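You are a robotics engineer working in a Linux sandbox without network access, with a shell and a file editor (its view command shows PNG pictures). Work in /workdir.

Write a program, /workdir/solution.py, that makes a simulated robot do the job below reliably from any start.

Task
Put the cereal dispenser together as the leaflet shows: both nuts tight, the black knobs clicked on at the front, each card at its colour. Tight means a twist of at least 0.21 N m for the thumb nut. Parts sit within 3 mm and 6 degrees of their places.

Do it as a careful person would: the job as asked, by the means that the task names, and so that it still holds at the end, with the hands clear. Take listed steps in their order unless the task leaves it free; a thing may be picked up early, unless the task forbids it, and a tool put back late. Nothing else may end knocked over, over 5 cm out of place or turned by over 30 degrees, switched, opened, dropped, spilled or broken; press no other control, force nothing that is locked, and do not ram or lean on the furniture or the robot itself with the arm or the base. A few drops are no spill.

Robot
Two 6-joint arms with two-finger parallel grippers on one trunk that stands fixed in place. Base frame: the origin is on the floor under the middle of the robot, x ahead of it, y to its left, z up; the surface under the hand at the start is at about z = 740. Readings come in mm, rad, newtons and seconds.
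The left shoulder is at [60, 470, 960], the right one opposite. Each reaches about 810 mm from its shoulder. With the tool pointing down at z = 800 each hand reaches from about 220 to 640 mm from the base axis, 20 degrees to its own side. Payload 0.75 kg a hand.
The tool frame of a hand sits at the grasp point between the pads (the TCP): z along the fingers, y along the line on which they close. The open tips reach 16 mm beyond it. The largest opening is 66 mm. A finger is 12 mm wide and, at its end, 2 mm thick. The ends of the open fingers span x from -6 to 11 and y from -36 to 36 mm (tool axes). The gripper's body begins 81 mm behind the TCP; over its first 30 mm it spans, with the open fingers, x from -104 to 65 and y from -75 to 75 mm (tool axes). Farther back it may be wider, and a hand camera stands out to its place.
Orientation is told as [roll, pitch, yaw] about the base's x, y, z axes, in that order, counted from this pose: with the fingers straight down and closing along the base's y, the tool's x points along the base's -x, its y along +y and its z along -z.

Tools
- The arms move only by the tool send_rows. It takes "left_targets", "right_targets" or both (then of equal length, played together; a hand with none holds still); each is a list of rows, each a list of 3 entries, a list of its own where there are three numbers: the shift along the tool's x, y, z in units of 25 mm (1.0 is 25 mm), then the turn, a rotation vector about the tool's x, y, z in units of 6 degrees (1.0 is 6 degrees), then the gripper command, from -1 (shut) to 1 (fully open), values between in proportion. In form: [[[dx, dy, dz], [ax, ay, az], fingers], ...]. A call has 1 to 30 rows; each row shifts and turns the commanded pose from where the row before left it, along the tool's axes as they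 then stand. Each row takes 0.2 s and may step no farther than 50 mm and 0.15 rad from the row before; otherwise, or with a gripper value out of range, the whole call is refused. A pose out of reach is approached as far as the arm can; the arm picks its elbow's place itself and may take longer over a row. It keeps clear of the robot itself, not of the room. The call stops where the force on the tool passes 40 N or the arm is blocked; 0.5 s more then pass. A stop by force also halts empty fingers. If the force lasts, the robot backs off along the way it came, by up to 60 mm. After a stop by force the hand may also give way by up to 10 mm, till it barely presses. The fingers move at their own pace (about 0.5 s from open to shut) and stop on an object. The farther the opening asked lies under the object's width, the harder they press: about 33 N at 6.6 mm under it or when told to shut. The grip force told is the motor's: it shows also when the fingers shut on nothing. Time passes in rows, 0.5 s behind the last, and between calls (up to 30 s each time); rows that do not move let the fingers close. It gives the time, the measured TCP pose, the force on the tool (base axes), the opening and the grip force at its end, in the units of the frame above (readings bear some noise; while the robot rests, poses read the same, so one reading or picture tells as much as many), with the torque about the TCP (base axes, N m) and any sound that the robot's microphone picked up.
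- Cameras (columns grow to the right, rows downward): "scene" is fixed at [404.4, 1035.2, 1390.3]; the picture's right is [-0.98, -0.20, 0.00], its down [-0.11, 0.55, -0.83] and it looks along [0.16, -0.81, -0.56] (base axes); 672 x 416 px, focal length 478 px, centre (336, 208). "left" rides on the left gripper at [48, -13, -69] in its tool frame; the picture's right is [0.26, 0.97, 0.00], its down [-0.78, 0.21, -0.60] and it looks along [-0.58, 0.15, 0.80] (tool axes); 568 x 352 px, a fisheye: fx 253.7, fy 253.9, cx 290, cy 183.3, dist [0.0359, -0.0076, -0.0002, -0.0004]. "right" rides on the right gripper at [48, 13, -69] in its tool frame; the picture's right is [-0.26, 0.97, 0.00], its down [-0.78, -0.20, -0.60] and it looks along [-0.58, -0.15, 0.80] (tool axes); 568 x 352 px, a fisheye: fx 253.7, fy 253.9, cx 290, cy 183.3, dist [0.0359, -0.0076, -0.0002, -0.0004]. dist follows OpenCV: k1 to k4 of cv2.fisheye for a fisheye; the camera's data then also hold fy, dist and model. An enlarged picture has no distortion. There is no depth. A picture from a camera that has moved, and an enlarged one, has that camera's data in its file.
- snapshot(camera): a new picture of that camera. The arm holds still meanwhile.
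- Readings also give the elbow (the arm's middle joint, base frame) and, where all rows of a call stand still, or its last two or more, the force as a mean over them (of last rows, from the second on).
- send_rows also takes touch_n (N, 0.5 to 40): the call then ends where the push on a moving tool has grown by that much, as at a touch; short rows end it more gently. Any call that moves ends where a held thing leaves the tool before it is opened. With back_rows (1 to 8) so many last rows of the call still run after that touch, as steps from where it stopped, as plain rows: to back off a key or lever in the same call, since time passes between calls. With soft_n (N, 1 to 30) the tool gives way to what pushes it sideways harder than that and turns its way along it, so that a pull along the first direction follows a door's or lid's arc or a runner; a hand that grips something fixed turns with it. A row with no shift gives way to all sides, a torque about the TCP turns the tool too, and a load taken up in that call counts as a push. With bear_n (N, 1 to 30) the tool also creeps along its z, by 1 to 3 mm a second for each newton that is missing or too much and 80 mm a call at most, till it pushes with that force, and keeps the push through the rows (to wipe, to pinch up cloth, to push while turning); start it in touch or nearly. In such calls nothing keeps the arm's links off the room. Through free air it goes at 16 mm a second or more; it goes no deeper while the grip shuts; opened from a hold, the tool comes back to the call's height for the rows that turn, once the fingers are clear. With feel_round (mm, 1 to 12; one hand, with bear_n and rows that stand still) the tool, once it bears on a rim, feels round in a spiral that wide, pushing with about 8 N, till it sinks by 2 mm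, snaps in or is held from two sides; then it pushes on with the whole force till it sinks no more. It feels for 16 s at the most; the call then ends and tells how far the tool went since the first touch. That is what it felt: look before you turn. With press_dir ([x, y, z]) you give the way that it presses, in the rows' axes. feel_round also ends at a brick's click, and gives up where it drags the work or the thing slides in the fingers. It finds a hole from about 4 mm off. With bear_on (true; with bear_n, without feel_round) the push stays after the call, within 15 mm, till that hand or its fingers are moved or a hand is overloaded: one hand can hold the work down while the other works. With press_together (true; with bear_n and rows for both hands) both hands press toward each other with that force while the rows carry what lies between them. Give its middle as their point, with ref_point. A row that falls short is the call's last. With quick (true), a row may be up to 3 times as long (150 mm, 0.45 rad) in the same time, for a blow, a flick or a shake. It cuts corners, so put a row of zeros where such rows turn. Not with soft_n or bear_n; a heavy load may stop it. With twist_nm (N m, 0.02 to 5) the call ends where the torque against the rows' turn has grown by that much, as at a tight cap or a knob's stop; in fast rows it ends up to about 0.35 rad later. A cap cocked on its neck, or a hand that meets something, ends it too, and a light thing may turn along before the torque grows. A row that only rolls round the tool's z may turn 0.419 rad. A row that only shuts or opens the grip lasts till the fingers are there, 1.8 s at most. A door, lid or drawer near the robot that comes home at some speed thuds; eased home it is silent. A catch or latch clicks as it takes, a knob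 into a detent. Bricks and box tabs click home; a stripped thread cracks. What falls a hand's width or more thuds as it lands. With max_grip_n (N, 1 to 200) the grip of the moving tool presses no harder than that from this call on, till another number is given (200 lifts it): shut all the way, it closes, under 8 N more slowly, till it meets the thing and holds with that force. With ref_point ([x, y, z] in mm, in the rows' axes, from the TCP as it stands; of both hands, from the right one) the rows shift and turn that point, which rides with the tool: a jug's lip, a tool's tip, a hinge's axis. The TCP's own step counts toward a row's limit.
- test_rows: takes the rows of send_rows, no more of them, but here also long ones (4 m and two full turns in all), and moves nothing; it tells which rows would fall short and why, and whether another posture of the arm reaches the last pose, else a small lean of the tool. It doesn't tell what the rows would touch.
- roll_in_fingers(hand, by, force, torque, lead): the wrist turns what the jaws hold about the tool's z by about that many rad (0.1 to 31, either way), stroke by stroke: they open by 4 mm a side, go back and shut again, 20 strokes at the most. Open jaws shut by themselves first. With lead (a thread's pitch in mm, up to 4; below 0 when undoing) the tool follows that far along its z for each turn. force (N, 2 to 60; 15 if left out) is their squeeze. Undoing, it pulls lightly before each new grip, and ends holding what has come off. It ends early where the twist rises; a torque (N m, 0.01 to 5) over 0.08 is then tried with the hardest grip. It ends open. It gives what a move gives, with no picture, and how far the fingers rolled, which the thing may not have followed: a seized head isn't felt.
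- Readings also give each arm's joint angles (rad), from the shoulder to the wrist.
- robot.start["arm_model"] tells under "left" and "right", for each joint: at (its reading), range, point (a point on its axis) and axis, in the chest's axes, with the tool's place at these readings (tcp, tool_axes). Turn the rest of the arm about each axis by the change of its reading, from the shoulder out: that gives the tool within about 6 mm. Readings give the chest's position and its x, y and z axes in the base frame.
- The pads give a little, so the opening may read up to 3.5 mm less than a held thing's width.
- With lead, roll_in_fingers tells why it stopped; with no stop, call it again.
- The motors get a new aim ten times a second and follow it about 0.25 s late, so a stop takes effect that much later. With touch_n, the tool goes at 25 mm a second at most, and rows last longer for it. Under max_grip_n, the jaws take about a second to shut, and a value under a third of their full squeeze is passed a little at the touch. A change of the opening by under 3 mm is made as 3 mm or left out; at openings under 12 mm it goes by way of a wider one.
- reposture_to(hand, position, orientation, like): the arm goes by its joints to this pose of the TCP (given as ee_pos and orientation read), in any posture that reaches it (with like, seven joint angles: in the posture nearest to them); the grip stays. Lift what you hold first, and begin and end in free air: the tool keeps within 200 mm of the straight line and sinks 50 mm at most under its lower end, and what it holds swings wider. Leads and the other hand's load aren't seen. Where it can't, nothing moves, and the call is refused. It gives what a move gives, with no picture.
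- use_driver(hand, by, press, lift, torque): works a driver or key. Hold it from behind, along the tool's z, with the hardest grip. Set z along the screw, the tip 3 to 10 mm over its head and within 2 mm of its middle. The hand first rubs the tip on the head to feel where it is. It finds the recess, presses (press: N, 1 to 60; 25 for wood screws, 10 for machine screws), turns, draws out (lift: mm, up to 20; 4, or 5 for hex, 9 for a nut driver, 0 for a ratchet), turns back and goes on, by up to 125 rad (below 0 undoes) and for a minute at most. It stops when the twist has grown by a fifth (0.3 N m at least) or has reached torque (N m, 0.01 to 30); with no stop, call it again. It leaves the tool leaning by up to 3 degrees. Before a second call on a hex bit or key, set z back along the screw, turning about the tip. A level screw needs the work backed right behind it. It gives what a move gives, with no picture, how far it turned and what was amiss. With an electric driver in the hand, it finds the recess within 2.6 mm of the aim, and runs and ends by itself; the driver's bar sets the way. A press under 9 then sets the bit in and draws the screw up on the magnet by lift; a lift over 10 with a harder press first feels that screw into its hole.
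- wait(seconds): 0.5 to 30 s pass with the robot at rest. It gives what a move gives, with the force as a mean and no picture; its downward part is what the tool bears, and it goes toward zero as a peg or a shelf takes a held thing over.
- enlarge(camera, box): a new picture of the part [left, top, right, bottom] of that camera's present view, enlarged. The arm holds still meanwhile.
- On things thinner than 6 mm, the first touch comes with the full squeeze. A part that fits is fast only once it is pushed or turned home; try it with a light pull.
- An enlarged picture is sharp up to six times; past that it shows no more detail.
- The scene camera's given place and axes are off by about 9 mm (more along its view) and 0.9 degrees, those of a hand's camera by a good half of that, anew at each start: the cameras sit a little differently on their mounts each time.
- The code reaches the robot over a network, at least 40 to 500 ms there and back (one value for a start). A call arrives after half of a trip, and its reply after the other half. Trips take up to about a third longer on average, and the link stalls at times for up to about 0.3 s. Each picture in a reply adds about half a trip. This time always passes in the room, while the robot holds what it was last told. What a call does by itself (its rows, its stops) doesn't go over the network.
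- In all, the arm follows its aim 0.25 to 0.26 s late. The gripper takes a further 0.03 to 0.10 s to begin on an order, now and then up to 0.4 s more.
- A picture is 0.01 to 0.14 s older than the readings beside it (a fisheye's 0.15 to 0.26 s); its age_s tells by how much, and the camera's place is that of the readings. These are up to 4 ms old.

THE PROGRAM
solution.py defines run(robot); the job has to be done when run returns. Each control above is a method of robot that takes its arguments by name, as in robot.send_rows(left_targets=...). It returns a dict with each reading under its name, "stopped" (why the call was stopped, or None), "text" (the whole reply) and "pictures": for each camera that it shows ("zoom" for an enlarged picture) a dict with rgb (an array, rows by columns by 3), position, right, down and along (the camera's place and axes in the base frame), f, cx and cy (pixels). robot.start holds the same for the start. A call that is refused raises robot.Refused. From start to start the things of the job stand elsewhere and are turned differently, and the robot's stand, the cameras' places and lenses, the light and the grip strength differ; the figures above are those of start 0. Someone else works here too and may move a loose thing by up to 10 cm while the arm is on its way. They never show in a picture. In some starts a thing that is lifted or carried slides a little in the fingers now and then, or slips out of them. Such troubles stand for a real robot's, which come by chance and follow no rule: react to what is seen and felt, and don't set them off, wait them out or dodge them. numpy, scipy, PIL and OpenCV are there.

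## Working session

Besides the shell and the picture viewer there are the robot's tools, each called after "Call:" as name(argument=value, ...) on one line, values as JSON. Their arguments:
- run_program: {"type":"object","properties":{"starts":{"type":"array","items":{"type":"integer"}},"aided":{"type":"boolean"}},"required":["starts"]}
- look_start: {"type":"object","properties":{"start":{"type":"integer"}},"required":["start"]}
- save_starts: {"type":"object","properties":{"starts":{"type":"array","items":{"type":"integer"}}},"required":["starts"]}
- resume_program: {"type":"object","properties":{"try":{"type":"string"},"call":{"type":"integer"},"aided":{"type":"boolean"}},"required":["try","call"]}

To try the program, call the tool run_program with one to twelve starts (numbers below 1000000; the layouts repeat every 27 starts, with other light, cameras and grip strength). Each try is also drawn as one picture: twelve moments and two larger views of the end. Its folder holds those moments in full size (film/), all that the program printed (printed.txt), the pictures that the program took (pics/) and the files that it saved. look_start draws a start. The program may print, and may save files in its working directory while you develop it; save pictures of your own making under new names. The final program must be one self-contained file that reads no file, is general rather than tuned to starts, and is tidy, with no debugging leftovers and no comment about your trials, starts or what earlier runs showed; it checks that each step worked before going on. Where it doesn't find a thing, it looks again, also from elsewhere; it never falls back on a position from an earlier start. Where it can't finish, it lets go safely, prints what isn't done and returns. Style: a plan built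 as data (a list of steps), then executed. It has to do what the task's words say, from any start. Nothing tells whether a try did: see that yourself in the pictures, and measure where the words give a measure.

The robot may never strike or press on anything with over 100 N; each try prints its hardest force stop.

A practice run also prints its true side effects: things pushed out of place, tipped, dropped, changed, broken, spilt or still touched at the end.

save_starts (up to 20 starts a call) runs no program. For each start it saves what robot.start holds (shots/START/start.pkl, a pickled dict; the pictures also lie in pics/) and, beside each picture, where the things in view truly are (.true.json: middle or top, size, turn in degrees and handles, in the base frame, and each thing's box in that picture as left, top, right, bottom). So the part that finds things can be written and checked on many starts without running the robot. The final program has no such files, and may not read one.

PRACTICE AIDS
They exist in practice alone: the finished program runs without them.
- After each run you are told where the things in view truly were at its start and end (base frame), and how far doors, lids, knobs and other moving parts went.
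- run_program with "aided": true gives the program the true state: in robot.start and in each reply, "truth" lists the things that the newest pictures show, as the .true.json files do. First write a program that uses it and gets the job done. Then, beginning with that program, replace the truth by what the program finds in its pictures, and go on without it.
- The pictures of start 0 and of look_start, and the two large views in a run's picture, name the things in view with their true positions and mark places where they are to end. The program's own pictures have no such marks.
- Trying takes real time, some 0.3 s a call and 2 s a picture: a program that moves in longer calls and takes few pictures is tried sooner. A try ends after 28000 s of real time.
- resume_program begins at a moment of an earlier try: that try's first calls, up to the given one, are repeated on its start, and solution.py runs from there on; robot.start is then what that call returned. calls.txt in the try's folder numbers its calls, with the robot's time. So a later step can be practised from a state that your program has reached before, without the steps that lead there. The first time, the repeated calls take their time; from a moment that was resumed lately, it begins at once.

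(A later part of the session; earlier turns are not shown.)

```bash
cd /workdir && cat src/h_looks.py src/f_world.py
```

```text
# ------------------------------------------------------------------------------------------------
# Looking: pictures, the first survey of the table, and finding things again.
# ------------------------------------------------------------------------------------------------

WHOLE_TABLE = (200, 840, -720, 660)
# Where a hand looks from in the survey: x, y toward its own side of the parts, yaw, tilt, roll.
FIRST_LOOKS = [(310, 90, 0, 12, 0), (400, 190, -70, 8, 0)]
MORE_LOOKS = [(470, 130, -15, 22, 15), (470, 380, 5, 18, -15), (270, 360, 5, 5, 0), (520, 270, -145, 8, 0)]
SPARE_LOOKS = [(330, 230, -30, 20, 10), (430, 480, -60, 10, 0), (400, 250, 60, 10, 0), (520, 300, -10, 30, 0)]
SURVEY_HEIGHT = 1030
# Where a hand watches the other's work from: back toward the robot, toward its own side, and up.
WATCHING = [(190, 60, 130), (190, 140, 140), (170, 230, 150), (170, 300, 170), (150, 300, 230), (120, 380, 200), (180, 380, 120), (60, 400, 260)]


def snap(w, arm=None):
    name = arm.side if arm else "scene"
    return w.view(w.robot.snapshot(camera=name)["pictures"][name], arm)


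def zoom(w, arm, point, radius):
    """A view of the surroundings of the point, by the arm's camera or the scene's; None if it is hidden."""
    name = arm.side if arm else "scene"
    plain = w.view(w.robot.start["pictures"][name], arm)
    around = point + 0.5 * radius * np.vstack([np.eye(3), -np.eye(3)])
    if plain.sees(around).sum() < 2:
        return snap(w, arm) if arm else None
    half = max(1.15 * radius * plain.f / norm(point - plain.T[:3, 3]), 48 if arm else 35)
    if half > 150:
        return snap(w, arm)
    size = np.rint(2 * half * np.array([1 if arm else plain.width / plain.height, 1]))
    corner = np.clip(np.rint(plain.project(point) - size / 2), 0, [plain.width, plain.height] - size)
    box = [int(v) for v in (*corner, *(corner + size))]
    return w.view(w.robot.enlarge(camera=name, box=box)["pictures"]["zoom"], arm)


def panorama(w):
    """The scene camera's view of the whole table, pieced together from enlargements."""
    plain = snap(w)
    tile, scale = np.array([252, 156]), 8 / 3
    uv = plain.project(list(itertools.product(np.linspace(*WHOLE_TABLE[:2], 20), np.linspace(-660, 560, 30), [780])))
    uv = uv[plain.inside(uv)]
    rgb = cv2.resize(plain.rgb, None, fx=scale, fy=scale, interpolation=cv2.INTER_CUBIC)
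    first = uv.min(0) // 3 * 3
    for cell in np.unique((uv - first) // tile, axis=0):
        corner = np.minimum(first + cell * tile, ([plain.width, plain.height] - tile) // 3 * 3)
        picture = w.robot.enlarge(camera="scene", box=[int(v) for v in (*corner, *(corner + tile))])["pictures"]["zoom"]
        (u, v), (rows, columns) = np.rint(corner * scale).astype(int), picture["rgb"].shape[:2]
        patch = rgb[v:v + rows, u:u + columns]
        patch[:] = np.clip(picture["rgb"] * (patch.mean((0, 1)) / picture["rgb"].mean((0, 1))), 0, 255)
    return w.view(dict(picture, rgb=rgb, cx=picture["cx"] + u, cy=picture["cy"] + v))


def gauge_mount(w, arm):
    """Learn from the fingers' edges how the camera sits on the hand."""
    view = w.view(w.robot.enlarge(camera=arm.side, box=[170, 90, 410, 330])["pictures"]["zoom"], arm)
    view.blinds = []
    fingers = Thing(Kind("fingers", finger_edges(arm.width), 0, 1))
    fingers.parent = arm
    found = w.sight(view, [fingers], 0.6, 0.1, starts=96)
    note("fingers", arm.side, round(found.match, 2), arm.camera.local[:3, 3].round(1))  #dbg
    return found.match >= 0.6


def judge(w, views, kind, T, but=(), slack=3.0):
    """How well such a thing, standing at about T, matches the views, and its best pose.

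    The things left out of the room are the one looked for, if it is known, and those that ride on it."""
    if but:
        T = min(kind.variants(T), key=lambda P: apart(P, but[0].T)[1]) if kind.period else pose(T[:3, 3], rz(yaw_of(but[0].T)))
    pivot, others = T[:3, 3], w.bodies(but)
    bodies = [(kind.shape, T)] + [(rider.kind.shape, T @ inv(but[0].T) @ rider.T) for rider in but[1:]]
    cov = spread(T, (slack, slack, 0.7), (0.2, 0.2, 70 * slack / kind.shape.radius if kind.period else 0), pivot)
    found = fit(views, bodies, pivot, cov, others, most=250, starts=8)
    return found.match * min(1.0, found.count / 70), right_way_round(views, kind, found.move @ T, others)


def right_way_round(views, kind, T, others):
    """T, or T turned to the pose that looks nearly the same, whichever shows the marks better."""
    if not kind.shape.marks:
        return T
    poses = T, T @ (pose((0, 2 * PADDLES, 0), rz(math.pi)) if kind is WHEEL else pose(R=rz(math.pi / 2)))
    matches = [fit(views, [(kind.shape.marks_alone, P)], P[:3, 3], spread(P, 0.4, 0.3, P[:3, 3]), others,
                   most=120, starts=2).match for P in poses]
    note("way round", kind.name, np.round(matches, 2), level=2)  #dbg
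    return poses[int(matches[1] > matches[0] + 0.02)]


def taken_up(w, kind, T, but=()):
    """Whether another known thing stands where such a thing at T would."""
    return any(gap(kind.footprint(T), thing.footprint) < -max(8, kind.shape.radius / 5) for thing in w.things
               if thing not in but and thing.parent not in w.arms)


def candidates(w, floor, kind, count, but=()):
    """Likely poses of such a thing where no other stands, as (match, pose), best first."""
    found = []
    for score, T in floor.search(kind, count + 3):
        if len(found) < count and not taken_up(w, kind, T, but):
            match, T = judge(w, floor.views, kind, T, but, 1.5 * floor.cell)
            found.append((match + score, match, T))
    found.sort(key=lambda c: -c[0])
    note("candidates", kind.name, *[f"{c[0] - c[1]:.2f}/{c[1]:.2f}@{c[2][:2, 3].round()}" for c in found], level=2)  #dbg
    return [c[1:] for c in found]


def discover(w, views, kinds, least, cell):
    """Add the things of these kinds that the views show and that aren't known yet."""
    floor = Floor([w.recall(view) for view in views], WHOLE_TABLE, cell, [thing.body for thing in w.of(LEAFLET)])
    for kind in kinds:
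        if len(w.of(kind)) == kind.count:
            continue
        for match, T in candidates(w, floor, kind, kind.count + 2):
            if match >= least * kind.plain and len(w.of(kind)) < kind.count and not taken_up(w, kind, T):
                thing = w.rest(Thing(kind), T, 20, 4)
                w.anchor(max(views, key=lambda view: len(view.edge_points([thing.body], (), 700)[0])), thing, T)
                for view in views:
                    w.sight(view, [thing], 0.8 * least * kind.plain, most=300, starts=8)


def discover_leaflet(w, views):
    """Add the leaflet, which stands behind the parts and faces the robot, if the views show it."""
    best = 0.0, None
    for _, T in Floor([w.recall(view) for view in views], (560, 840, -640, 640), 4.0).search(LEAFLET, 12):
        if not taken_up(w, LEAFLET, T):
            cov = spread(T, (35, 6, 1), (0.2, 0.2, 1.5), T[:3, 3])
            found = fit(views, [(LEAFLET.shape, T)], T[:3, 3], cov, w.bodies(), most=200, starts=16)
            best = max(best, (found.match, found.move @ T), key=lambda c: c[0])
    note("leaflet", round(best[0], 2), None if best[1] is None else best[1][:2, 3])  #dbg
    if best[0] >= 0.33:
        w.rest(Thing(LEAFLET), best[1], 3, 1)


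def spot_bridge(view):
    """The bridge's best match in a view whose pose is still uncertain, and its pose there."""
    best = 0.0, None
    for _, T in Floor([view], (240, 640, -420, 420), 4.0).search(BRIDGE, 4):
        pivot = T[:3, 3]
        ray = unit(pivot - view.T[:3, 3])
        cov = spread(T, (9, 5, 1), (4, 4, 2.5), pivot) + np.pad(np.outer(ray, ray) * 18 ** 2, (0, 3))
        found = fit([view], [(BRIDGE.shape, T)], pivot, cov, starts=40)
        if found.match > best[0] and found.count > 170:
            best = found.match, found.move @ T
    return best


def register(w, view):
    """Lay a view onto the known things, then learn from each of them. Tells whether that worked."""
    things = [thing for thing in w.things if thing.kind not in (LEAFLET, HOPPER)]
    found = w.sight(view, things, 0.45, 1.5, starts=64)
    note("register", round(found.match, 2), found.count, level=2)  #dbg
    if found.match < 0.45 or found.count < 60:
        return False
    for thing in things:
        w.sight(view, [thing], 0.42, most=300, starts=8)
    return True


def survey_look(w, arm, middle, look, opening=WIDE):
    """A view from one of the survey's poses, or from as near to it as the arm reaches."""
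    x, y, yaw, tilt, roll = look
    side = -arm.sign
    T = pose((x, middle + y * side, SURVEY_HEIGHT), aimed(yaw * side * DEG, tilt * DEG) @ rx(roll * side * DEG))
    inward = (parked(arm)[:3, 3] - T[:3, 3]) / 12
    T = next(shifted(T, k * inward) for k in range(13) if k == 12 or arm.solve(shifted(T, (k - 1) * inward), SPARE) is not None)
    travel(w, arm, T, opening)
    return snap(w, arm)


def find_bearings(w, arm):
    """Look from one place after another till the bridge is seen. Gives that view and the others."""
    views = []
    for look in FIRST_LOOKS + SPARE_LOOKS + MORE_LOOKS:
        views.append(survey_look(w, arm, 0, look))
        if len(views) == 1 or not w.gauged[arm.side]:
            w.gauged[arm.side] = gauge_mount(w, arm)
        match, T = spot_bridge(w.recall(views[-1]))
        note("bridge", arm.side, round(match, 2))  #dbg
        if match >= 0.66:
            bridge = (w.of(BRIDGE) or [w.rest(Thing(BRIDGE), T, 60, 15)])[0]
            w.anchor(views[-1], bridge, min(BRIDGE.variants(T), key=lambda P: apart(P, bridge.T)[1]))
            w.sight(views[-1], [bridge])
            return views[-1], views[:-1]
    raise Trouble("the bridge was not seen")


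def recalibrate(w, views):
    """Learn everything anew from the views, now that the errors are roughly known. Gives those that fit."""
    for arm in w.arms:
        arm.nudge(np.r_[np.zeros(6), -arm.errors[6:]])
        w.admit(arm, np.r_[[0.8 * DEG] * 6, ARM_DOUBT[6:]])
    w.admit(w.scene, doubts(10, 0.6))
    for thing in w.things:
        w.rest(thing, thing.T, 3, 1)
    return [view for view in views if register(w, view)]


def survey(w):
    """Find all things, and with them the errors of the arms and the cameras."""
    w.reset()
    for arm in sorted(w.arms, key=lambda arm: arm.sign):
        travel(w, arm, parked(arm), WIDE)
    placed, others = [], [panorama(w)]
    for arm in w.arms:
        first, earlier = find_bearings(w, arm)
        placed.append(first)
        others += earlier + [survey_look(w, arm, w.of(BRIDGE)[0].T[1, 3], look) for look in FIRST_LOOKS[1:] + MORE_LOOKS]
        travel(w, arm, parked(arm), 24)
        gauge_mount(w, arm)
    others = others[1:] + others[:1]
    for least in (0.55, 0.48):
        discover(w, placed, (STAND, LID, CHUTE, FULL_RACK, WHEEL), least, 3.0)
        placed += [view for view in others if view not in placed and register(w, view)]
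    discover(w, placed, (STAND, PAN, LID, CHUTE, FULL_RACK, WHEEL), 0.4, 3.0)
    placed = recalibrate(w, placed + [view for view in others if view not in placed])
    for look in [None] + SPARE_LOOKS:
        for arm in w.arms if look else ():
            view = survey_look(w, arm, w.of(BRIDGE)[0].T[1, 3], look)
            placed += [view] if register(w, view) else []
            travel(w, arm, parked(arm))
        if not w.of(LEAFLET):
            discover_leaflet(w, placed)
        discover(w, placed, KIT, 0.34, 2.0)
        missing = [kind.name for kind in (*KIT, LEAFLET) if len(w.of(kind)) < kind.count]
        if not missing:
            break
    else:
        raise Trouble("not found: " + ", ".join(missing))
    w.table = surely_table(w)
    unpack_rack(w)
    dump_views(w, placed)  #dbg


def surely_table(w):
    """The corners of the rectangle round all things, square to the leaflet and so to the table."""
    R = w.of(LEAFLET)[0].T[:2, :2]
    corners = np.vstack([thing.footprint for thing in w.things]) @ R
    low, high = corners.min(0), corners.max(0)
    return rect(*(high - low) / 2, 0, *(high + low) / 2)[:, :2] @ R.T


def unpack_rack(w):
    """From now on, take the rack and the two cards in it as three things."""
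    rack = w.of(FULL_RACK)[0]
    rack.kind = RACK
    w.rest(rack, min(RACK.variants(rack.T), key=lambda T: -T[0, 1]), 1.5, 1.5)
    for k in (-1, 1):
        card = Thing(CARD)
        w.put(card, rack, rack.T @ pose((0, 24 * k, 5)), (0.6, 0.4, 0.2), (1, 0.2, 0.5))
        w.things.append(card)


def observe(w, things, point, radius, cameras, **effort):
    """Learn where the things are from these arms' cameras (None: the scene's). Gives how well each matched."""
    views = [view for view in (zoom(w, arm, point, radius) for arm in cameras) if view]
    keep_case(w, things, views)  #dbg
    matches = [locate(w, thing, views, **effort) for thing in things]
    dump_views(w, views, things[0].kind.name)  #dbg
    return matches, views


def locate(w, thing, views, **effort):
    """Fit the thing to all the views at once, then learn from each. Gives how well it matched."""
    pivot, radius, least = thing.middle, thing.kind.shape.radius, 0.33 * thing.kind.plain
    group = [thing] + w.riding(thing) * (thing.parent is None)
    floor, pushed = doubts(0.8, 0.8 / radius / DEG), (9 * ON_TABLE[0], 450 / radius * ON_TABLE[1])

    def fit_all(more, **effort):
        cov = 1.5 * w.doubt(thing, thing.parent, pivot)[0] + np.diag(floor ** 2) + more
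        return fit([w.recall(view) for view in views], [t.body for t in group], pivot, cov, w.bodies(group), most=400, **effort)

    together = fit_all(0, **effort)
    if thing.parent is None and together.firm < 0.47 * thing.kind.plain:
        farther = fit_all(spread(thing.T, *pushed, pivot), starts=64)
        note("farther", thing.kind.name, round(together.firm, 2), round(farther.firm, 2), (twist_of(farther.move, pivot) * [1, 1, 1, 57, 57, 57]).round(1), level=2)  #dbg
        if farther.firm > max(least, together.firm + 0.1):
            w.loosen(thing, *pushed)
            together = farther
    if together.match >= least and together.count >= 20:
        w.learn(w.doubt(thing, thing.parent, pivot)[1], together, 2 * floor)
    fits = [w.sight(view, [thing], least, starts=8) for view in views]
    note("see", thing.kind.name, f"all {together.match:.2f} {together.firm:.2f} {(twist_of(together.move, pivot) * [1, 1, 1, 57, 57, 57]).round(1)}", *[f"{view_name(w, v)} {f.match:.2f} {f.firm:.2f}/{f.count} {(twist_of(f.move, pivot) * [1, 1, 1, 57, 57, 57]).round(1)}" for v, f in zip(views, fits)], level=2)  #dbg
    alone = sum(found.firm * found.count for found in fits) / (10 + sum(found.count for found in fits))
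    return max(alone, together.firm * (len(group) > 1)) / thing.kind.plain


def steady(w, arm, but):
    """Correct the arm's errors by the other things that its camera sees from here."""
    view = snap(w, arm)
    for thing in w.things:
        if thing not in but and thing.parent is None and thing.kind not in (LEAFLET, HOPPER, PAN):
            if norm(thing.middle - view.T[:3, 3]) < 400 and view.inside(view.project(thing.middle), 20):
                w.loosen(thing, 0.7 * ON_TABLE[0], 0.5 * ON_TABLE[1])
                found = w.sight(view, [thing], 0.5, 0.3, most=300, starts=8)
                note("steady", thing.kind.name, round(found.match, 2), found.count, (twist_of(found.move, thing.middle) * [1, 1, 1, 57, 57, 57]).round(1), level=2)  #dbg


def watch(w, arm, point, busy=None):
    """Take a free hand to where its camera sees the point, clear of where the other is to be. Tells if it could."""
    room = Room(w, arm, alone=busy is None)
    if busy is not None:
        room.expect(w.other(arm), busy)
    for back, aside, up in WATCHING:
        T = gazing(arm, point + (-back, -aside * arm.sign, up), point)
        q = arm.solve(T, SPARE)
        if q is not None and room.clear(q, WIDE, True) and room.leeway(q, WIDE) > LEEWAY + 10:
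            if busy is None or route(w, arm, q, WIDE):
                travel(w, arm, T, WIDE)
                return True
    return False


def find_again(w, thing, near):
    """Search for a thing that isn't where it was, from more and more places."""
    kind, views, thing.missing = thing.kind, [], True
    near = np.array([near[0], near[1], TABLE + 10])
    arm = min(w.arms, key=lambda arm: norm(arm.shoulder - near) + 1000 * bool(arm.held))
    outward = math.atan2(*(near - arm.shoulder)[1::-1])
    for reach, turn in ((150, 0), (170, 0.9), (220, -0.9), (600, 0)):
        for back in (130, 200, 270, 340):
            T = gazing(arm, near + rz(outward + turn) @ [-back, 0, 0] + 300 * UP, near)
            if arm.solve(T, SPARE) is not None:
                with contextlib.suppress(Trouble):
                    travel(w, arm, T, None if arm.held else WIDE)
                    views.append(snap(w, arm))
                break
        views += [view for view in [zoom(w, None, near, reach) if reach < 300 else panorama(w)] if view]
        window = np.clip(np.repeat(near[:2], 2) + reach * np.array([-1, 1, -1, 1]), *np.reshape(WHOLE_TABLE, (2, 2)).T.repeat(2, 1))
        floor = Floor([w.recall(view) for view in views], window, 2.0, [t.body for t in w.of(LEAFLET)])
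        for match, T in candidates(w, floor, kind, 3, [thing, *w.riding(thing)])[:1]:
            if match >= 0.38 * kind.plain:
                w.rest(thing, T, 2, 2)
                for view in views:
                    w.sight(view, [thing], 0.33 * kind.plain)
                thing.missing = False
                note("found again", kind.name, T[:2, 3].round(), round(match, 2))  #dbg
                return
    raise Trouble(f"the {kind.name} was not found again")
# ------------------------------------------------------------------------------------------------
# What the program believes: one Kalman filter over the arms' errors, the cameras and the things.
# ------------------------------------------------------------------------------------------------

ON_TABLE = np.array([1.0, 1.0, 0.0]), np.array([0.0, 0.0, 1.0])     # how a resting thing can shift and turn


class Thing(Frame):
    seat = grip = None      # where it has been put, and how it is or was held
    missing = done = False
    failed = ()             # the holds on it, as (arm, grip), with which something went wrong
    turned = 0.0            # how far a nut has been screwed on

    def __init__(self, kind):
        super().__init__()
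        self.kind = kind

    @property
    def body(self):
        return self.kind.shape, self.T

    @property
    def middle(self):
        return apply(self.T, self.kind.shape.middle)

    @property
    def footprint(self):
        return self.kind.footprint(self.T)


def doubts(shift, turn):
    return np.r_[np.broadcast_to(shift, 3), np.broadcast_to(turn, 3) * DEG]


class World:
    def __init__(self, robot):
        self.robot = robot
        self.arms = self.left, self.right = Arm(robot, "left"), Arm(robot, "right")
        self.scene = Frame()
        self.mounts = {arm.side: inv(arm.reading) @ View(robot.start["pictures"][arm.side]).told for arm in self.arms}
        self.reset()

    def reset(self):
        """Know nothing but what the robot tells."""
        self.frames, self.P = [], np.zeros((0, 0))
        self.things, self.table = [], None
        self.gauged = dict.fromkeys(self.mounts, False)
        self.put(self.scene, None, View(self.robot.start["pictures"]["scene"]).told, (9, 9, 16), 0.9)
        for arm in self.arms:
            arm.nudge(-arm.errors)
            self.admit(arm, ARM_DOUBT)
            self.put(arm.camera, arm, arm.T @ self.mounts[arm.side], (4.5, 4.5, 9), 0.45)

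    def block(self, frame):
        first = sum(f.size for f in self.frames[:self.frames.index(frame)])
        return slice(first, first + frame.size)

    def admit(self, frame, sigmas):
        """Give the frame these standard deviations, unrelated to all else."""
        if frame not in self.frames:
            self.frames.append(frame)
            self.P = np.pad(self.P, (0, frame.size))
        at = self.block(frame)
        self.P[at], self.P[:, at] = 0, 0
        self.P[at, at] = np.diag(np.square(sigmas))

    def put(self, frame, parent, T, shift, turn):
        """Believe the frame to be at T and to ride with the parent, within mm and degrees in its own axes."""
        frame.parent, frame.local = parent, T if parent is None else inv(parent.T) @ T
        self.admit(frame, doubts(shift, turn))

    def rest(self, thing, T, shift, turn):
        """Believe the thing to stand on the table at T."""
        self.put(thing, None, on_table(T[0, 3], T[1, 3], yaw_of(T)), shift * ON_TABLE[0] + [0, 0, 0.2],
                 turn * ON_TABLE[1] + [0.05, 0.05, 0])
        thing.seat = None
        if thing not in self.things:
            self.things.append(thing)
        return thing

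    def loosen(self, frame, shift, turn, about=None):
        """Allow that the frame has moved by about so many mm and degrees, in its own axes or in these."""
        at = self.block(frame)
        self.P[at, at] += spread(np.eye(4) if about is None else inv(frame.T) @ about, shift, turn, np.zeros(3))

    def stray(self, arm):
        """The more an arm has moved since the last picture, the less is known of how it strays."""
        moved = np.abs(arm.q - arm.looked_from).max()
        if moved > 0.002:
            kept = 0.85 * math.exp(-moved / 0.5)
            at = slice(self.block(arm).stop - 6, self.block(arm).stop)
            self.P[at] *= kept
            self.P[:, at] *= kept
            self.P[at, at] += np.diag((1 - kept ** 2) * STRAY ** 2)
            arm.nudge(np.r_[np.zeros(18), (kept - 1) * arm.errors[18:]])
            arm.looked_from = arm.q

    def slopes(self, frame, pivot):
        H = np.zeros((6, len(self.P)))
        while frame is not None:
            if frame in self.frames:
                H[:, self.block(frame)] = frame.slopes(pivot)
            frame = frame.parent
        return H

    def doubt(self, frame, other, pivot):
        """The covariance of the frame's pose as seen from the other, and its slopes."""
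        H = self.slopes(frame, pivot) - self.slopes(other, pivot)
        return H @ self.P @ H.T, H

    def learn(self, H, found, floor):
        """Take in a fit, trusting it no more than to the floor's standard deviations."""
        S = H @ self.P @ H.T + np.diag(floor ** 2)
        gain = self.P @ H.T @ np.linalg.inv(np.eye(6) + found.info @ S)
        change = gain @ found.twist
        self.P -= gain @ found.info @ H @ self.P
        self.P = (self.P + self.P.T) / 2
        for frame in self.frames:
            frame.nudge(change[self.block(frame)])

    def of(self, kind):
        return [thing for thing in self.things if thing.kind is kind]

    def riding(self, thing):
        """The things that sit on this one, directly or not."""
        return [t for child in self.things if child.parent is thing for t in (child, *self.riding(child))]

    def other(self, arm):
        return self.left if arm is self.right else self.right

    def nearer(self, point):
        return min(self.arms, key=lambda arm: norm(arm.shoulder - point))

    def bodies(self, but=()):
        return [thing.body for thing in self.things if thing not in but]

    def view(self, picture, arm=None):
        """A view of the picture that was just taken by this arm's camera, or by the scene camera."""
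        for each in self.arms:
            self.stray(each)
        view = View(picture, arm.camera if arm else self.scene)
        if arm:
            view.q, view.stray = arm.q, arm.errors[18:]
        for each in self.arms:
            bodies = each.bodies(each.q, each.width)
            view.blinds += [(shape, inv(view.T) @ T) for shape, T in (bodies[:1] if each is arm else bodies)]
        return view

    def recall(self, view):
        """Bring a view's pose up to date, also if its arm has moved on since."""
        arm = view.camera.parent
        view.T = view.camera.T if arm is None else arm.tool(view.q + view.stray - arm.errors[18:]) @ view.camera.local
        return view

    @contextlib.contextmanager
    def back_at(self, view):
        """Within this, the view's arm counts as being where it took the picture."""
        arm = view.camera.parent or self.left
        now, arm.q = arm.q, arm.q if view.q is None else view.q
        self.stray(arm)
        view.stray = arm.errors[18:]
        yield self.recall(view)
        view.stray, arm.q = arm.errors[18:], now

    def sight(self, view, things, least=0.3, floor=0.15, **effort):
        """Fit the things, which move as one, to the view, and learn from it if their edges match."""
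        with self.back_at(view):
            pivot = np.mean([thing.middle for thing in things], 0)
            cov, H = self.doubt(things[0], view.camera, pivot)
            floors = floor * np.r_[[1.0] * 3, [1 / things[0].kind.shape.radius] * 3]
            found = fit([view], [thing.body for thing in things], pivot, 1.5 * cov + np.diag(4 * floors ** 2),
                        self.bodies(things), **effort)
            if found.match >= least and found.count >= 20:
                self.learn(H, found, floors)
        return found

    def anchor(self, view, thing, T):
        """Take in that the view, as it is posed now, shows the thing at about T, far from where it was expected."""
        seen, before = inv(view.T) @ T, self.P
        for _ in range(4):
            with self.back_at(view):
                self.P, pivot = before.copy(), thing.middle
                info = np.diag(doubts(1.5, 0.8) ** -2)
                twist = twist_of(view.T @ seen @ inv(thing.T), pivot)
                self.learn(self.doubt(thing, view.camera, pivot)[1], Fit(None, info, info @ twist, 1, 0), np.zeros(6))
```

```bash
cd /workdir && cat src/i_grips.py
```

```text
# ------------------------------------------------------------------------------------------------
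# Grips and seats, and the choice of a hand and a grip that serve both to take a part and to put it.
# ------------------------------------------------------------------------------------------------

PAD = np.array([2.0, 0.0, 10.0])        # where the pads press, in the tool's frame
CENTRED = PAD * [0, 1, 1]               # the same on the axis that the wrist rolls about
QUARTERS = np.arange(4) * math.pi / 2
ALL_ROUND = np.arange(24) * math.pi / 12
TILTS = (0, 10, 20, 30, 40, 50, 60, 70, -15, -30)


@dataclass(eq=False)
class Grip:
    pose: np.ndarray        # the tool in the frame of the thing, once it is held
    before: np.ndarray      # the same before the fingers close; they turn a light thing to suit them
    width: float
    opening: float
    lift: float             # how far the hand has to rise to be well over the thing
    tilt: float
    cost: float


def pinches(kind, point, yaws, width, opening, tilts=TILTS, skews=(0,), cost=0.0, pad=PAD):
    """Grips at a point of the thing, leaning in these directions, that the fingers can come down to."""
    for yaw, tilt, skew_by in itertools.product(yaws, tilts, skews):
        held, before = (pose(point - R @ pad, R) for R in (aimed(yaw + s * DEG, tilt * DEG) for s in (0, skew_by)))
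        fingers = apply(before, jaws_shape(opening).skin(7))
        fingers = fingers[fingers[:, 2] < kind.shape.bounds[1][2]]
        if all(kind.shape.distance(fingers + up * UP).min() > 1 for up in (0, 10, 25)):
            lift = kind.shape.bounds[1][2] - fingers[:, 2].min() + 25
            yield Grip(held, before, width, opening, lift, tilt,
                       cost + (tilt / 35) ** 2 + 0.4 * (tilt < 0) + abs(skew_by) / 6)


def wall_pinches(kind, half, z, offsets, cost):
    for yaw, side, offset in itertools.product(QUARTERS, (-1, 1), offsets):
        yield from pinches(kind, rz(yaw) @ [offset, side * half, z], [yaw], 3, 24, skews=(0, -12, 12, -24, 24),
                           cost=cost + abs(offset) / 20)


@functools.lru_cache(None)
def grips(kind):
    lengthwise, crosswise = QUARTERS[::2], QUARTERS[1::2]
    ways = {
        STAND: [pinches(kind, (k * POST, AXIS, z), ALL_ROUND, 15.5, 48, tilts, pad=PAD * [0.5, 0, 0] - depth * UP)
                for k in (-1, 1) for z, depth, tilts in ((46, 6, (40, 50)), (62, 6, (60, 70)))],
        PAN: [pinches(kind, (0, 0, 16), lengthwise, 55, WIDE)],
        BRIDGE: [pinches(kind, (0, 0, 9), lengthwise, 59, WIDE)],
        CARD: [pinches(kind, (0, 0, 32), lengthwise, 4, 20)],
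        NUT: [pinches(kind, (0, 0, 10.5), ALL_ROUND, 28, 44, (0, 20, 40, 55), pad=CENTRED)],
        CHUTE: [pinches(kind, (0, 0, 62), crosswise, 58, WIDE), pinches(kind, (0, 0, 42), lengthwise, 58, WIDE, cost=0.5),
                wall_pinches(kind, 27.5, 76, (0, 13), 1.5),
                *[pinches(kind, rz(yaw) @ [-15, 0, 72], [yaw], 58, WIDE, (40, 50, 60, 70), cost=1.0) for yaw in QUARTERS]],
        WHEEL: [pinches(kind, (0, PADDLES, 37.5), crosswise, 24.6, 34)],
        KNOB: [pinches(kind, (0, 0, 14), ALL_ROUND, 32.4, 48, (0, 15, 30, 45, 60), pad=CENTRED)],
        HOPPER: [wall_pinches(kind, 46.5, 88, (0, -18), 0.0)],
        LID: [pinches(kind, (0, 0, 25), ALL_ROUND, 23.6, 40, pad=CENTRED)],
    }
    found = [grip for way in ways[kind] for grip in way]
    return [grip for grip in found if not (kind is CHUTE and grip.width < 5 and abs(apply(grip.pose, PAD)[0]) < 10)]


@dataclass(eq=False)
class Seat:
    base: Thing | None      # what the part sits on; None for the table
    local: np.ndarray       # where, in the frame of the base
    depth: float = 0.0      # how far out of its seat the part is when it first meets the base
    play: float = 1.0
    short: float = 0.0      # how far from home the part may be let go, as the fingers can't follow it all the way

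    @property
    def T(self):
        return self.local if self.base is None else self.base.T @ self.local

    def turned(self, turn):
        return replace(self, local=self.local @ pose(R=rz(turn)))

    def variants(self, kind):
        period = kind.period or math.pi / 6
        return [self.turned(k * period) for k in range(round(2 * math.pi / period))]

    @property
    def inward(self):
        return -self.T[:3, 2]

    def out(self, by):
        """The part's pose when it is that far out of its seat."""
        return self.T @ pose((0, 0, by))


def strain(arm, poses, room=None, opening=WIDE):
    """How awkward it is for the arm to take these poses in turn; None if it can't, or has no room at the first."""
    path = []
    for T in poses:
        path.append(arm.solve(T, SPARE))
        if path[-1] is None or np.abs(path[-1] - path[max(0, len(path) - 2)]).max() > 0.9:
            return None
    if room and not room.clear(path[0], opening):
        return None
    path = np.abs(path)
    excess = np.maximum(0, [0.95 - path[:, 2].min(), 0.6 - path[:, 4].min(), path[:, [3, 5]].max() - 2.4])
    return float((excess ** 2).sum() / 0.12 + 0.3 * path[0, 5])


def taking(arm, T, grip, room=None):
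    """The strain of taking a thing that stands at T."""
    heights = 0, -5, grip.lift / 2, grip.lift + 8
    return strain(arm, (shifted(T @ grip.before, up * UP) for up in heights), room, grip.opening)


def putting(arm, seat, grip, room=None):
    """The strain of putting a thing into its seat, and of drawing the hand away."""
    lift = max(seat.depth + 22, grip.lift)
    return strain(arm, (seat.out(by) @ grip.pose for by in (0, -6, lift / 2, lift + 8)), room, grip.opening)


def cheapest(ways):
    return sorted(ways, key=lambda way: way[0])


@contextlib.contextmanager
def supposing(thing, T):
    """Within this, the thing counts as standing at T."""
    before, thing.parent, thing.local = (thing.parent, thing.local), None, T
    try:
        yield
    finally:
        thing.parent, thing.local = before


def dislike(thing, arm, grip):
    """The cost of a hold, which is greater if one like it has failed."""
    return grip.cost + 1.5 * sum(arm is other and grip.tilt == before.tilt for other, before in thing.failed)


def each_hold(w, thing, gone=()):
    """The ways of taking the thing where it is, as (cost, arm, grip)."""
    for arm in w.arms:
        room = Room(w, arm, [thing, thing.seat and thing.seat.base], gone, True)
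        for grip in grips(thing.kind):
            if (cost := taking(arm, thing.T, grip, room)) is not None:
                yield dislike(thing, arm, grip) + cost, arm, grip


def holds(w, thing):
    return [(0.0, thing.parent, thing.grip)] if thing.parent in w.arms else cheapest(each_hold(w, thing))


def easy_holds(w, thing):
    """The ways of taking the thing that might be had if it stood elsewhere."""
    return cheapest((dislike(thing, arm, grip), arm, grip) for grip in grips(thing.kind) for arm in w.arms if grip.cost < 2.2)


def can_take(w, thing, gone=()):
    return thing.parent in w.arms or any(each_hold(w, thing, gone))


def loose_near(w, thing, within):
    """The parts that stand on the table near the thing, nearest first."""
    gaps = {t: gap(t.footprint, thing.footprint) for t in w.things
            if t is not thing and t.parent is None and t.kind not in (STAND, RACK, LEAFLET)}
    return sorted((t for t in gaps if gaps[t] < within), key=gaps.get)


def seating_ways(w, thing, ways, seat):
    """Those of these holds that also serve the seat, as (cost, arm, grip, seat), cheapest first."""
    rooms = {arm: Room(w, arm, [seat.base], [thing], True) for arm in w.arms}
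    if seat.base:
        ways = [way for way in ways if abs(way[2].tilt) <= {NUT: 0, WHEEL: 50}.get(thing.kind, 90)]
    if thing.kind is KNOB and seat.base:        # the nearer hand has to hold against it from behind
        ways = [way for way in ways if way[1] is not w.nearer(seat.T[:3, 3])]
    return cheapest((cost + more, arm, grip, variant) for variant in seat.variants(thing.kind) for cost, arm, grip in ways
                    if (more := putting(arm, variant, grip, rooms[arm])) is not None)


def free_places(w, thing, keep_out, lesser):
    """Poses on the table, clear of the other things but the lesser ones, and of these polygons.

    Each row tells how roomy the place is, its x, y and yaw, and as bits which lesser things are in it."""
    grid = Grid(4.0)
    table, free = grid.paint(np.zeros(grid.size, np.uint8), w.table, 1), np.ones(grid.size, np.uint8)
    for polygon in [t.footprint for t in w.things if t not in (thing, *lesser) and t.parent not in w.arms] + list(keep_out):
        grid.paint(free, polygon, 0)
    clearance = cv2.distanceTransform(free, cv2.DIST_L2, 3) * grid.cell * table
    taken, disc = np.zeros(grid.size, np.int32), cv2.getStructuringElement(cv2.MORPH_ELLIPSE, (9, 9))
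    for k, other in enumerate(lesser):
        taken |= cv2.dilate(grid.paint(np.zeros_like(free), other.footprint, 1), disc).astype(np.int32) << k
    corners = thing.kind.footprint(np.eye(4))
    rim = np.vstack([np.linspace(a, b, 12) for a, b in zip(corners, np.roll(corners, 1, 0))])
    centres = np.mgrid[240:700:12, -680:680:12].reshape(2, -1).T
    centres = centres[grid.read(clearance, centres) > 20]
    places = []
    for yaw in ALL_ROUND:
        points = centres[:, None] + np.vstack([rim, rim / 2]) @ rz(yaw)[:2, :2].T
        room = grid.read(clearance, points).min(1)
        bits = np.bitwise_or.reduce(grid.read(taken, points), axis=1)
        places.append(np.c_[room, centres, np.full(len(room), yaw), bits][room >= 14])
    return np.vstack(places)


def hinders(w, thing, T, gone):
    """Whether the thing, standing at T, would keep the hands from a neighbour."""
    with supposing(thing, T):
        return any(not can_take(w, t, gone) and can_take(w, t, [thing, *gone]) for t in loose_near(w, thing, 110) if t not in gone)


def way_aside(w, thing, ways, keep_out=(), seat=None, lesser=()):
    """A hold and a place on the table where the thing is easy to take: (cost, arm, grip, spot, things to move first).

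    With a seat, the thing has to be easy to take there in a grip that serves the seat."""
    room = functools.cache(lambda arm, gone: Room(w, arm, gone=[thing, *gone], alone=True))
    ways, onward = ways[:40], seating_ways(w, thing, easy_holds(w, thing), seat)[:60] if seat else ways[:1]
    if not ways or not onward:
        return None
    places = free_places(w, thing, keep_out, lesser)
    costs = (norm(places[:, 1:3] - thing.T[:2, 3], axis=1) / 300 + np.maximum(0, 50 - places[:, 0]) / 15
             + 4.0 * np.bitwise_count(places[:, 4].astype(int)))
    for users in [ways] + [onward] * bool(seat):
        reach = np.min([norm(places[:, 1:3] - arm.shoulder[:2], axis=1) for arm in {way[1] for way in users}], 0)
        costs += np.maximum(0, np.abs(reach - 420) - 110) / 40
    found = []
    for k in np.argsort(costs + 1.5 * np.random.default_rng(0).random(len(costs)))[:2500]:
        spot = Seat(None, on_table(*places[k, 1:4]))
        gone = tuple(other for i, other in enumerate(lesser) if int(places[k, 4]) >> i & 1)
        there = next(((cost + more, arm, grip) for cost, arm, grip in ways
                      if (more := putting(arm, spot, grip, room(arm, gone))) is not None), None)
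        if there:
            again = next((cost + more for cost, arm, grip, _ in onward
                          if (more := taking(arm, spot.T, grip, room(arm, gone))) is not None), None) if seat else 0
            if again is not None:
                found.append((costs[k] + there[0] + again, *there[1:], spot, gone))
        if len(found) >= 50:
            break
    found = cheapest(found)
    return next((way for way in found if not hinders(w, thing, way[3].T, way[4])), found[0] if found else None)
```

```bash
cd /workdir && cat src/j_moves.py
```

```text
# ------------------------------------------------------------------------------------------------
# Taking and putting.
# ------------------------------------------------------------------------------------------------

SEEN = 0.33         # the match from which a thing counts as seen where it is believed to be


class Moved(Trouble):
    """A thing was not where it was believed to be, and has been found again."""


def make_sure_of(w, thing):
    """Look from elsewhere for a thing that wasn't seen, and raise Moved unless it is where it was."""
    before = thing.T
    find_again(w, thing, thing.middle)
    length, turn = apart(before, thing.T)
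    if max(length, turn * thing.kind.shape.radius) > 8:
        raise Moved(f"the {thing.kind.name} has been moved")


def pad_pose(arm):
    return arm.T @ pose(PAD)


def approach(w, arm, thing, grip):
    """Come over the thing, make sure of where it is, come down round it and close the fingers."""
    make_room(w, arm, [arm.solve(thing.T @ grip.before)])
    over = shifted(thing.T @ grip.before, grip.lift * UP)
    travel(w, arm, over, grip.opening)
    anchor = thing.parent if thing.kind is CARD and thing.parent else thing
    steady(w, arm, [anchor])
    if anchor.parent is None:
        w.loosen(anchor, 1.5 * ON_TABLE[0], 80 / anchor.kind.shape.radius * ON_TABLE[1])
    point = apply(thing.T, (apply(grip.pose, PAD)[0] / 2, 0, 10)) if thing.kind is STAND else thing.middle
    matches, views = observe(w, list(dict.fromkeys([anchor, thing])), point, thing.kind.shape.radius + 10, [arm, None])
    if matches[0] < SEEN:
        make_sure_of(w, anchor)
        travel(w, arm, over, grip.opening)
    elif thing.kind.shape.marks and thing.parent is None:
        T = right_way_round([w.recall(view) for view in views], thing.kind, thing.T, w.bodies([thing]))
        if apart(T, thing.T)[1] > 1:
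            w.rest(thing, T, 1, 1)
            raise Moved(f"the {thing.kind.name} stands the other way round")
    T = thing.T @ grip.before
    slide(arm, shifted(T, (grip.lift - 19) * UP), 80)
    arm.settle(shifted(T, (grip.lift - 19) * UP), 1.2, tries=2)
    slide(arm, shifted(T, 1.5 * UP), 50, learn=False)
    if arm.T[2, 3] - T[2, 3] > 6.5:
        raise Trouble(f"the fingers didn't get down round the {thing.kind.name}")
    miss = arm.settle(T, 0.8, PAD, tries=2)
    width = arm.grip(0)
    note("gripped", thing.kind.name, arm.side, "tilt", grip.tilt, "miss", round(miss, 1), "width", width, "of", grip.width, arm.squeeze)  #dbg
    if not holding(arm, grip):
        raise Trouble(f"the fingers missed the {thing.kind.name}")


def holding(arm, grip):
    return max(0.8, grip.width - 5.5) < arm.width < grip.width + 3.5


def take(w, arm, thing, grip):
    """Take the thing and lift it out of where it is."""
    if arm.held is thing:
        return
    approach(w, arm, thing, grip)
    depth = thing.seat.depth if thing.seat else 11 * (thing.kind is CARD)
    w.put(thing, arm, arm.T @ inv(grip.pose), 0.2, 0.2)
    w.loosen(thing, (1.2, 0.4, 1.2), (1.5, 2, 1.5 + apart(grip.pose, grip.before)[1] / DEG / 4), pad_pose(arm))
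    arm.held, thing.grip, thing.seat = thing, grip, None
    slide(arm, shifted(arm.T, (depth + 25) * UP), 50, learn=False)
    check_hold(w, arm, [arm, None])


def check_hold(w, arm, cameras, also=(), point=None, radius=None):
    """Make sure that the thing is in the fingers, and see how it sits there."""
    thing = arm.held
    if not holding(arm, thing.grip):
        raise Trouble(f"the {thing.kind.name} has slipped out")
    w.loosen(thing, (1.5, 0.1, 1.5), (0.7, 3.5, 0.7), pad_pose(arm))
    point, radius = (thing.middle, thing.kind.shape.radius + 5) if point is None else (point, radius)
    matches, _ = observe(w, [*also, thing], point, radius, cameras)
    note("in hand", thing.kind.name, (twist_of(thing.local @ thing.grip.pose, PAD) * [1, 1, 1, 57, 57, 57]).round(1), np.round(matches, 2))  #dbg
    return matches


def believe_seated(w, thing, T):
    seat = thing.seat
    w.put(thing, seat.base, T, (0.7 * seat.play, 0.7 * seat.play, 0.3), (0.4, 0.4, 40 * seat.play / thing.kind.shape.radius))


def let_go(w, arm, seat):
    """Open the fingers, believe the thing to be in the seat, and draw the hand away."""
    thing = arm.held
    narrow = thing.kind is WHEEL and seat.base      # deep in the chute or wide open, the fingers would wedge
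    if narrow and offset(thing, seat)[2] < 4:
        slide(arm, holding_at(thing, seat, 5, offset(thing, seat)[:2] / 2), 25, learn=False)
    arm.grip(arm.width + 4 if narrow else thing.grip.opening)
    arm.held = None
    if seat.base is None:
        w.rest(thing, thing.T, 1.5, 2)
    else:
        thing.seat = seat
        believe_seated(w, thing, seat.T)
    slide(arm, shifted(arm.T, thing.grip.lift * seat.T[:3, 2]), 70, learn=False)


def set_down(w, arm, spot):
    """Stand the thing in the hand on the table."""
    thing = arm.held
    make_room(w, arm, [arm.solve(spot.T @ thing.grip.pose)])
    travel(w, arm, spot.out(22) @ inv(thing.local))
    check_hold(w, arm, [arm])
    slide(arm, spot.out(6) @ inv(thing.local), 60)
    slide(arm, spot.out(-1.5) @ inv(thing.local), 25, learn=False)
    let_go(w, arm, spot)
    observe(w, [thing], thing.middle, thing.kind.shape.radius + 10, [arm, None])


def offset(thing, seat):
    """How the thing stands to its seat: a twist in the seat's axes. A wheel may stand at any turn."""
    if thing.kind is WHEEL:
        return twist_of(inv(seat.T) @ thing.T, HUB) * [1, 1, 1, 1, 0, 1]
    return twist_of(inv(seat.T) @ thing.T, np.zeros(3))


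def check_fit(w, arm, seat, cameras):
    """See how the thing in the hand stands to its seat."""
    thing, stand = arm.held, w.of(STAND)[0]
    w.loosen(stand, 0.5 * ON_TABLE[0], 0.2 * ON_TABLE[1])
    point = apply(seat.out(seat.depth), thing.kind.shape.middle * [1, 1, 0.3])
    matches = check_hold(w, arm, cameras, list(dict.fromkeys([stand, seat.base])), point, thing.kind.shape.radius + 25)
    if max(matches[:-1]) < 0.25:
        find_again(w, stand, stand.middle)
        raise Moved("the stand has been moved")
    note("check fit", thing.kind.name, (offset(thing, seat) * [1, 1, 1, 57, 57, 57]).round(2))  #dbg
    return offset(thing, seat)


def holding_at(thing, seat, out, aside=(0, 0)):
    """The tool's pose at which the thing in it is that far out of its seat and aside."""
    return seat.out(out) @ pose((*aside, 0)) @ inv(thing.local)


def line_up(w, arm, seat, cameras, out):
    """Hold the thing that far out of its seat, as exactly in line with it as the cameras can tell."""
    for _ in range(3):
        check_fit(w, arm, seat, cameras)
        T = holding_at(arm.held, seat, out)
        length, turn = apart(arm.T, T)
        if length < 5 and turn < 1.5 * DEG:
            break
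        slide(arm, T, 40)


def sink(arm, seat):
    """Lower the thing onto its seat, and on into it if it enters. Tells how far out of its seat it ends."""
    thing, entered = arm.held, seat.depth - min(3.5, 0.65 * seat.depth)
    for again in range(4):
        arm.lower(offset(thing, seat)[2] - entered + max(2.5, 1 + 1.5 * again))
        note("lowered", (offset(thing, seat) * [1, 1, 1, 57, 57, 57]).round(2), arm.force)  #dbg
        if offset(thing, seat)[2] < entered:
            return push_in(arm, seat, offset(thing, seat)[:2] / 2, max(0.5, seat.short - 2))
        if again and offset(thing, seat)[2] > seat.depth - 1.5:
            break
    return offset(thing, seat)[2]


def push_in(arm, seat, aside, till):
    """Move the thing straight into its seat, bit by bit, while it goes. Tells how far out of its seat it ends."""
    thing, held_up = arm.held, 0
    while held_up < 2:
        before = offset(thing, seat)[2]
        aim = max(till - 3.5, before - 7)
        slide(arm, holding_at(thing, seat, aim - 2 * held_up, aside), 25, learn=False)
        note("sink", round(aim, 1), (offset(thing, seat) * [1, 1, 1, 57, 57, 57]).round(2), arm.force)  #dbg
        if offset(thing, seat)[2] < till:
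            break
        held_up = held_up + 1 if offset(thing, seat)[2] > before - 1.5 else 0
    return offset(thing, seat)[2]


def is_seated(thing, seat, short=0.0):
    miss = offset(thing, seat)
    raised = miss[2] + 100 * abs(miss[4]) * (thing.kind is PAN)     # the pan may catch on the rim with one end
    return raised < short + min(3.0, 0.5 * seat.depth) and norm(miss[:2]) < 3.5 and norm(miss[3:5]) < 3.5 * DEG


def spots(count, spacing=0.6):
    """Points that spread evenly and ever farther round the origin."""
    return [spacing * math.sqrt(k) * np.array([math.cos(2.4 * k), math.sin(2.4 * k)]) for k in range(count)]


def poise(arm, seat, spot):
    thing = arm.held
    miss = arm.poise(holding_at(thing, seat, seat.depth, spot), thing.local[:3, 3],
                     thing.kind.shape.bounds[1][:2].max() if thing.kind.period else 5)
    note("poised", spot, round(miss, 1), (offset(thing, seat) * [1, 1, 1, 57, 57, 57]).round(2))  #dbg


def fingers_fit(arm, seat, out):
    """Whether the fingers stay off what the thing in them is to sit on, when it is that far out of its seat."""
    T = inv(seat.base.T) @ holding_at(arm.held, seat, out)
    return seat.base.kind.shape.distance(apply(T, jaws_shape(2 * round(arm.width / 2)).skin(7))).min() > 0


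def peck(w, arm, seat, cameras):
    """Bring the thing down on spots ever farther round its seat, till it goes in."""
    thing = arm.held
    for k, spot in enumerate(spots(18)):
        if k % 3 == 0:
            line_up(w, arm, seat, cameras, seat.depth + 5)
            if not fingers_fit(arm, seat, seat.short + 2.5):
                raise Trouble(f"the {thing.kind.name} sits too deep in the fingers")
        poise(arm, seat, spot)
        if sink(arm, seat) < seat.short + min(5, 0.7 * seat.depth):
            check_fit(w, arm, seat, cameras)
            if is_seated(thing, seat, seat.short):
                return
        out = offset(thing, seat)[2]
        if out < seat.depth - 6:
            slide(arm, holding_at(thing, seat, seat.depth + 5, offset(thing, seat)[:2]), 25, learn=False)
        else:
            arm.lower(out - seat.depth - 5, learn=True)
    raise Trouble(f"the {thing.kind.name} didn't go into its place")


def bring_over(w, arm, seat):
    """Carry the thing in the hand over its seat, and have the other hand watch. Gives the cameras to look with."""
    thing = arm.held
    travel(w, arm, holding_at(thing, seat, seat.depth + 18))
    watching = watch(w, w.other(arm), seat.out(seat.depth)[:3, 3], arm.solve(seat.T @ thing.grip.pose))
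    return [arm, None] + [w.other(arm)] * watching


def confirm(w, arm, thing, cameras):
    """See that the thing that was let go sits in its seat. If it doesn't, learn where it is and raise Trouble."""
    seat, stand, radius = thing.seat, w.of(STAND)[0], thing.kind.shape.radius
    for slack in (1.5, 5.0, 5.0):
        w.put(thing, seat.base, seat.T, slack, 40 * slack / radius)
        if thing.kind is WHEEL:
            w.loosen(thing, 0, 15 * FORWARD, thing.T @ pose(HUB))
        w.loosen(stand, slack / 3 * ON_TABLE[0], slack / 8 * ON_TABLE[1])
        match = observe(w, list(dict.fromkeys([stand, seat.base, thing])), thing.middle, radius + 15 * slack, cameras)[0][-1]
        note("placed", thing.kind.name, (offset(thing, seat) * [1, 1, 1, 57, 57, 57]).round(2), round(match, 2))  #dbg
        if match >= SEEN and (thing.kind is KNOB or is_seated(thing, seat, 2.0 * (thing.kind is NUT))):
            believe_seated(w, thing, blend(seat.T, thing.T, 1.0 if thing.kind is WHEEL else 0.5))
            thing.done = True
            return
        if slack < 2:
            watch(w, arm, thing.middle)
    if match < SEEN:
        with contextlib.suppress(Trouble):
            find_again(w, thing, thing.middle)
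    if match < SEEN and thing.seat:     # it was seen seated in the hand, and lies nowhere else
        believe_seated(w, thing, seat.T)
        thing.missing, thing.done = False, True
        return
    raise Trouble(f"the {thing.kind.name} doesn't sit in its place")


def insert(w, arm, seat):
    """Put the thing in the hand into its seat."""
    thing = arm.held
    cameras = bring_over(w, arm, seat)
    peck(w, arm, seat, cameras)
    let_go(w, arm, seat)
    confirm(w, arm, thing, cameras)


def free_up(w, thing, keep_out=()):
    """The ways of taking the thing. If there is none, neighbours that keep the hands from it are set aside first."""
    if not can_take(w, thing):
        near = loose_near(w, thing, 150)[:5]
        group = next((group for count in (1, 2) for group in itertools.combinations(near, count) if can_take(w, thing, group)), ())
        note("free up", thing.kind.name, [other.kind.name for other in group])  #dbg
        for other in group:
            set_aside(w, other, [*keep_out, circle(thing.middle, thing.kind.shape.radius + 70)[:, :2]])
    return holds(w, thing)


def set_aside(w, thing, keep_out, spared=()):
    """Put the thing down outside these polygons; smaller ones may have to make way. Tells whether there was a place."""
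    lesser = [other for other in loose_near(w, thing, math.inf)
              if other.kind.shape.radius < thing.kind.shape.radius and other not in spared and thing.parent is None]
    ways = holds(w, thing)
    direct = way_aside(w, thing, ways, keep_out, lesser=lesser)
    way = direct or way_aside(w, thing, easy_holds(w, thing), keep_out, lesser=lesser)
    note("aside", thing.kind.name, way and (round(way[0], 1), way[1].side, way[2].tilt, way[3].T[:2, 3].round(), [t.kind.name for t in way[4]], bool(direct)))  #dbg
    if not ways or not way:
        return False
    _, arm, grip, spot, first = way
    if first:
        for other in first:
            set_aside(w, other, [*keep_out, thing.kind.footprint(spot.T)], spared)
        return set_aside(w, thing, keep_out, [*spared, *first])
    if direct:
        take(w, arm, thing, grip)
    elif way_aside(w, thing, ways, seat=spot):
        arm, spot = fetch(w, thing, spot)
    else:
        return False
    set_down(w, arm, spot)
    return True


def empty_hands(w):
    """Stand what the hands hold on the table."""
    for arm in w.arms:
        if arm.held:
            way = way_aside(w, arm.held, holds(w, arm.held))
            if not way:
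                raise Trouble(f"there is no room for the {arm.held.kind.name}")
            set_down(w, arm, way[3])


def fetch(w, thing, seat):
    """Get the thing into a hand in a grip that serves the seat, by way of the table if need be."""
    for _ in range(4):
        ways = free_up(w, thing)
        if not ways:
            raise Trouble(f"the {thing.kind.name} is out of reach")
        direct = next(iter(seating_ways(w, thing, ways[:120], seat)), None)
        penalty = math.inf if (thing.parent, thing.grip) in thing.failed[-1:] else 0
        aside = None if direct and (direct[0] + penalty < 5 or thing.kind is CARD) else way_aside(w, thing, ways, seat=seat)
        note("ways", thing.kind.name, len(ways), *[way and (round(way[0], 1), way[1].side, way[2].tilt, way[3].T[:2, 3].round()) for way in (direct, aside)])  #dbg
        if direct and (aside is None or direct[0] + penalty < aside[0] + 0.5):
            _, arm, grip, seat = direct
            take(w, arm, thing, grip)
            return arm, seat
        aside = aside or way_aside(w, thing, ways)
        if aside is None:
            break
        take(w, aside[1], thing, aside[2])
        set_down(w, aside[1], aside[3])
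    raise Trouble(f"no grip on the {thing.kind.name} serves its place")
```

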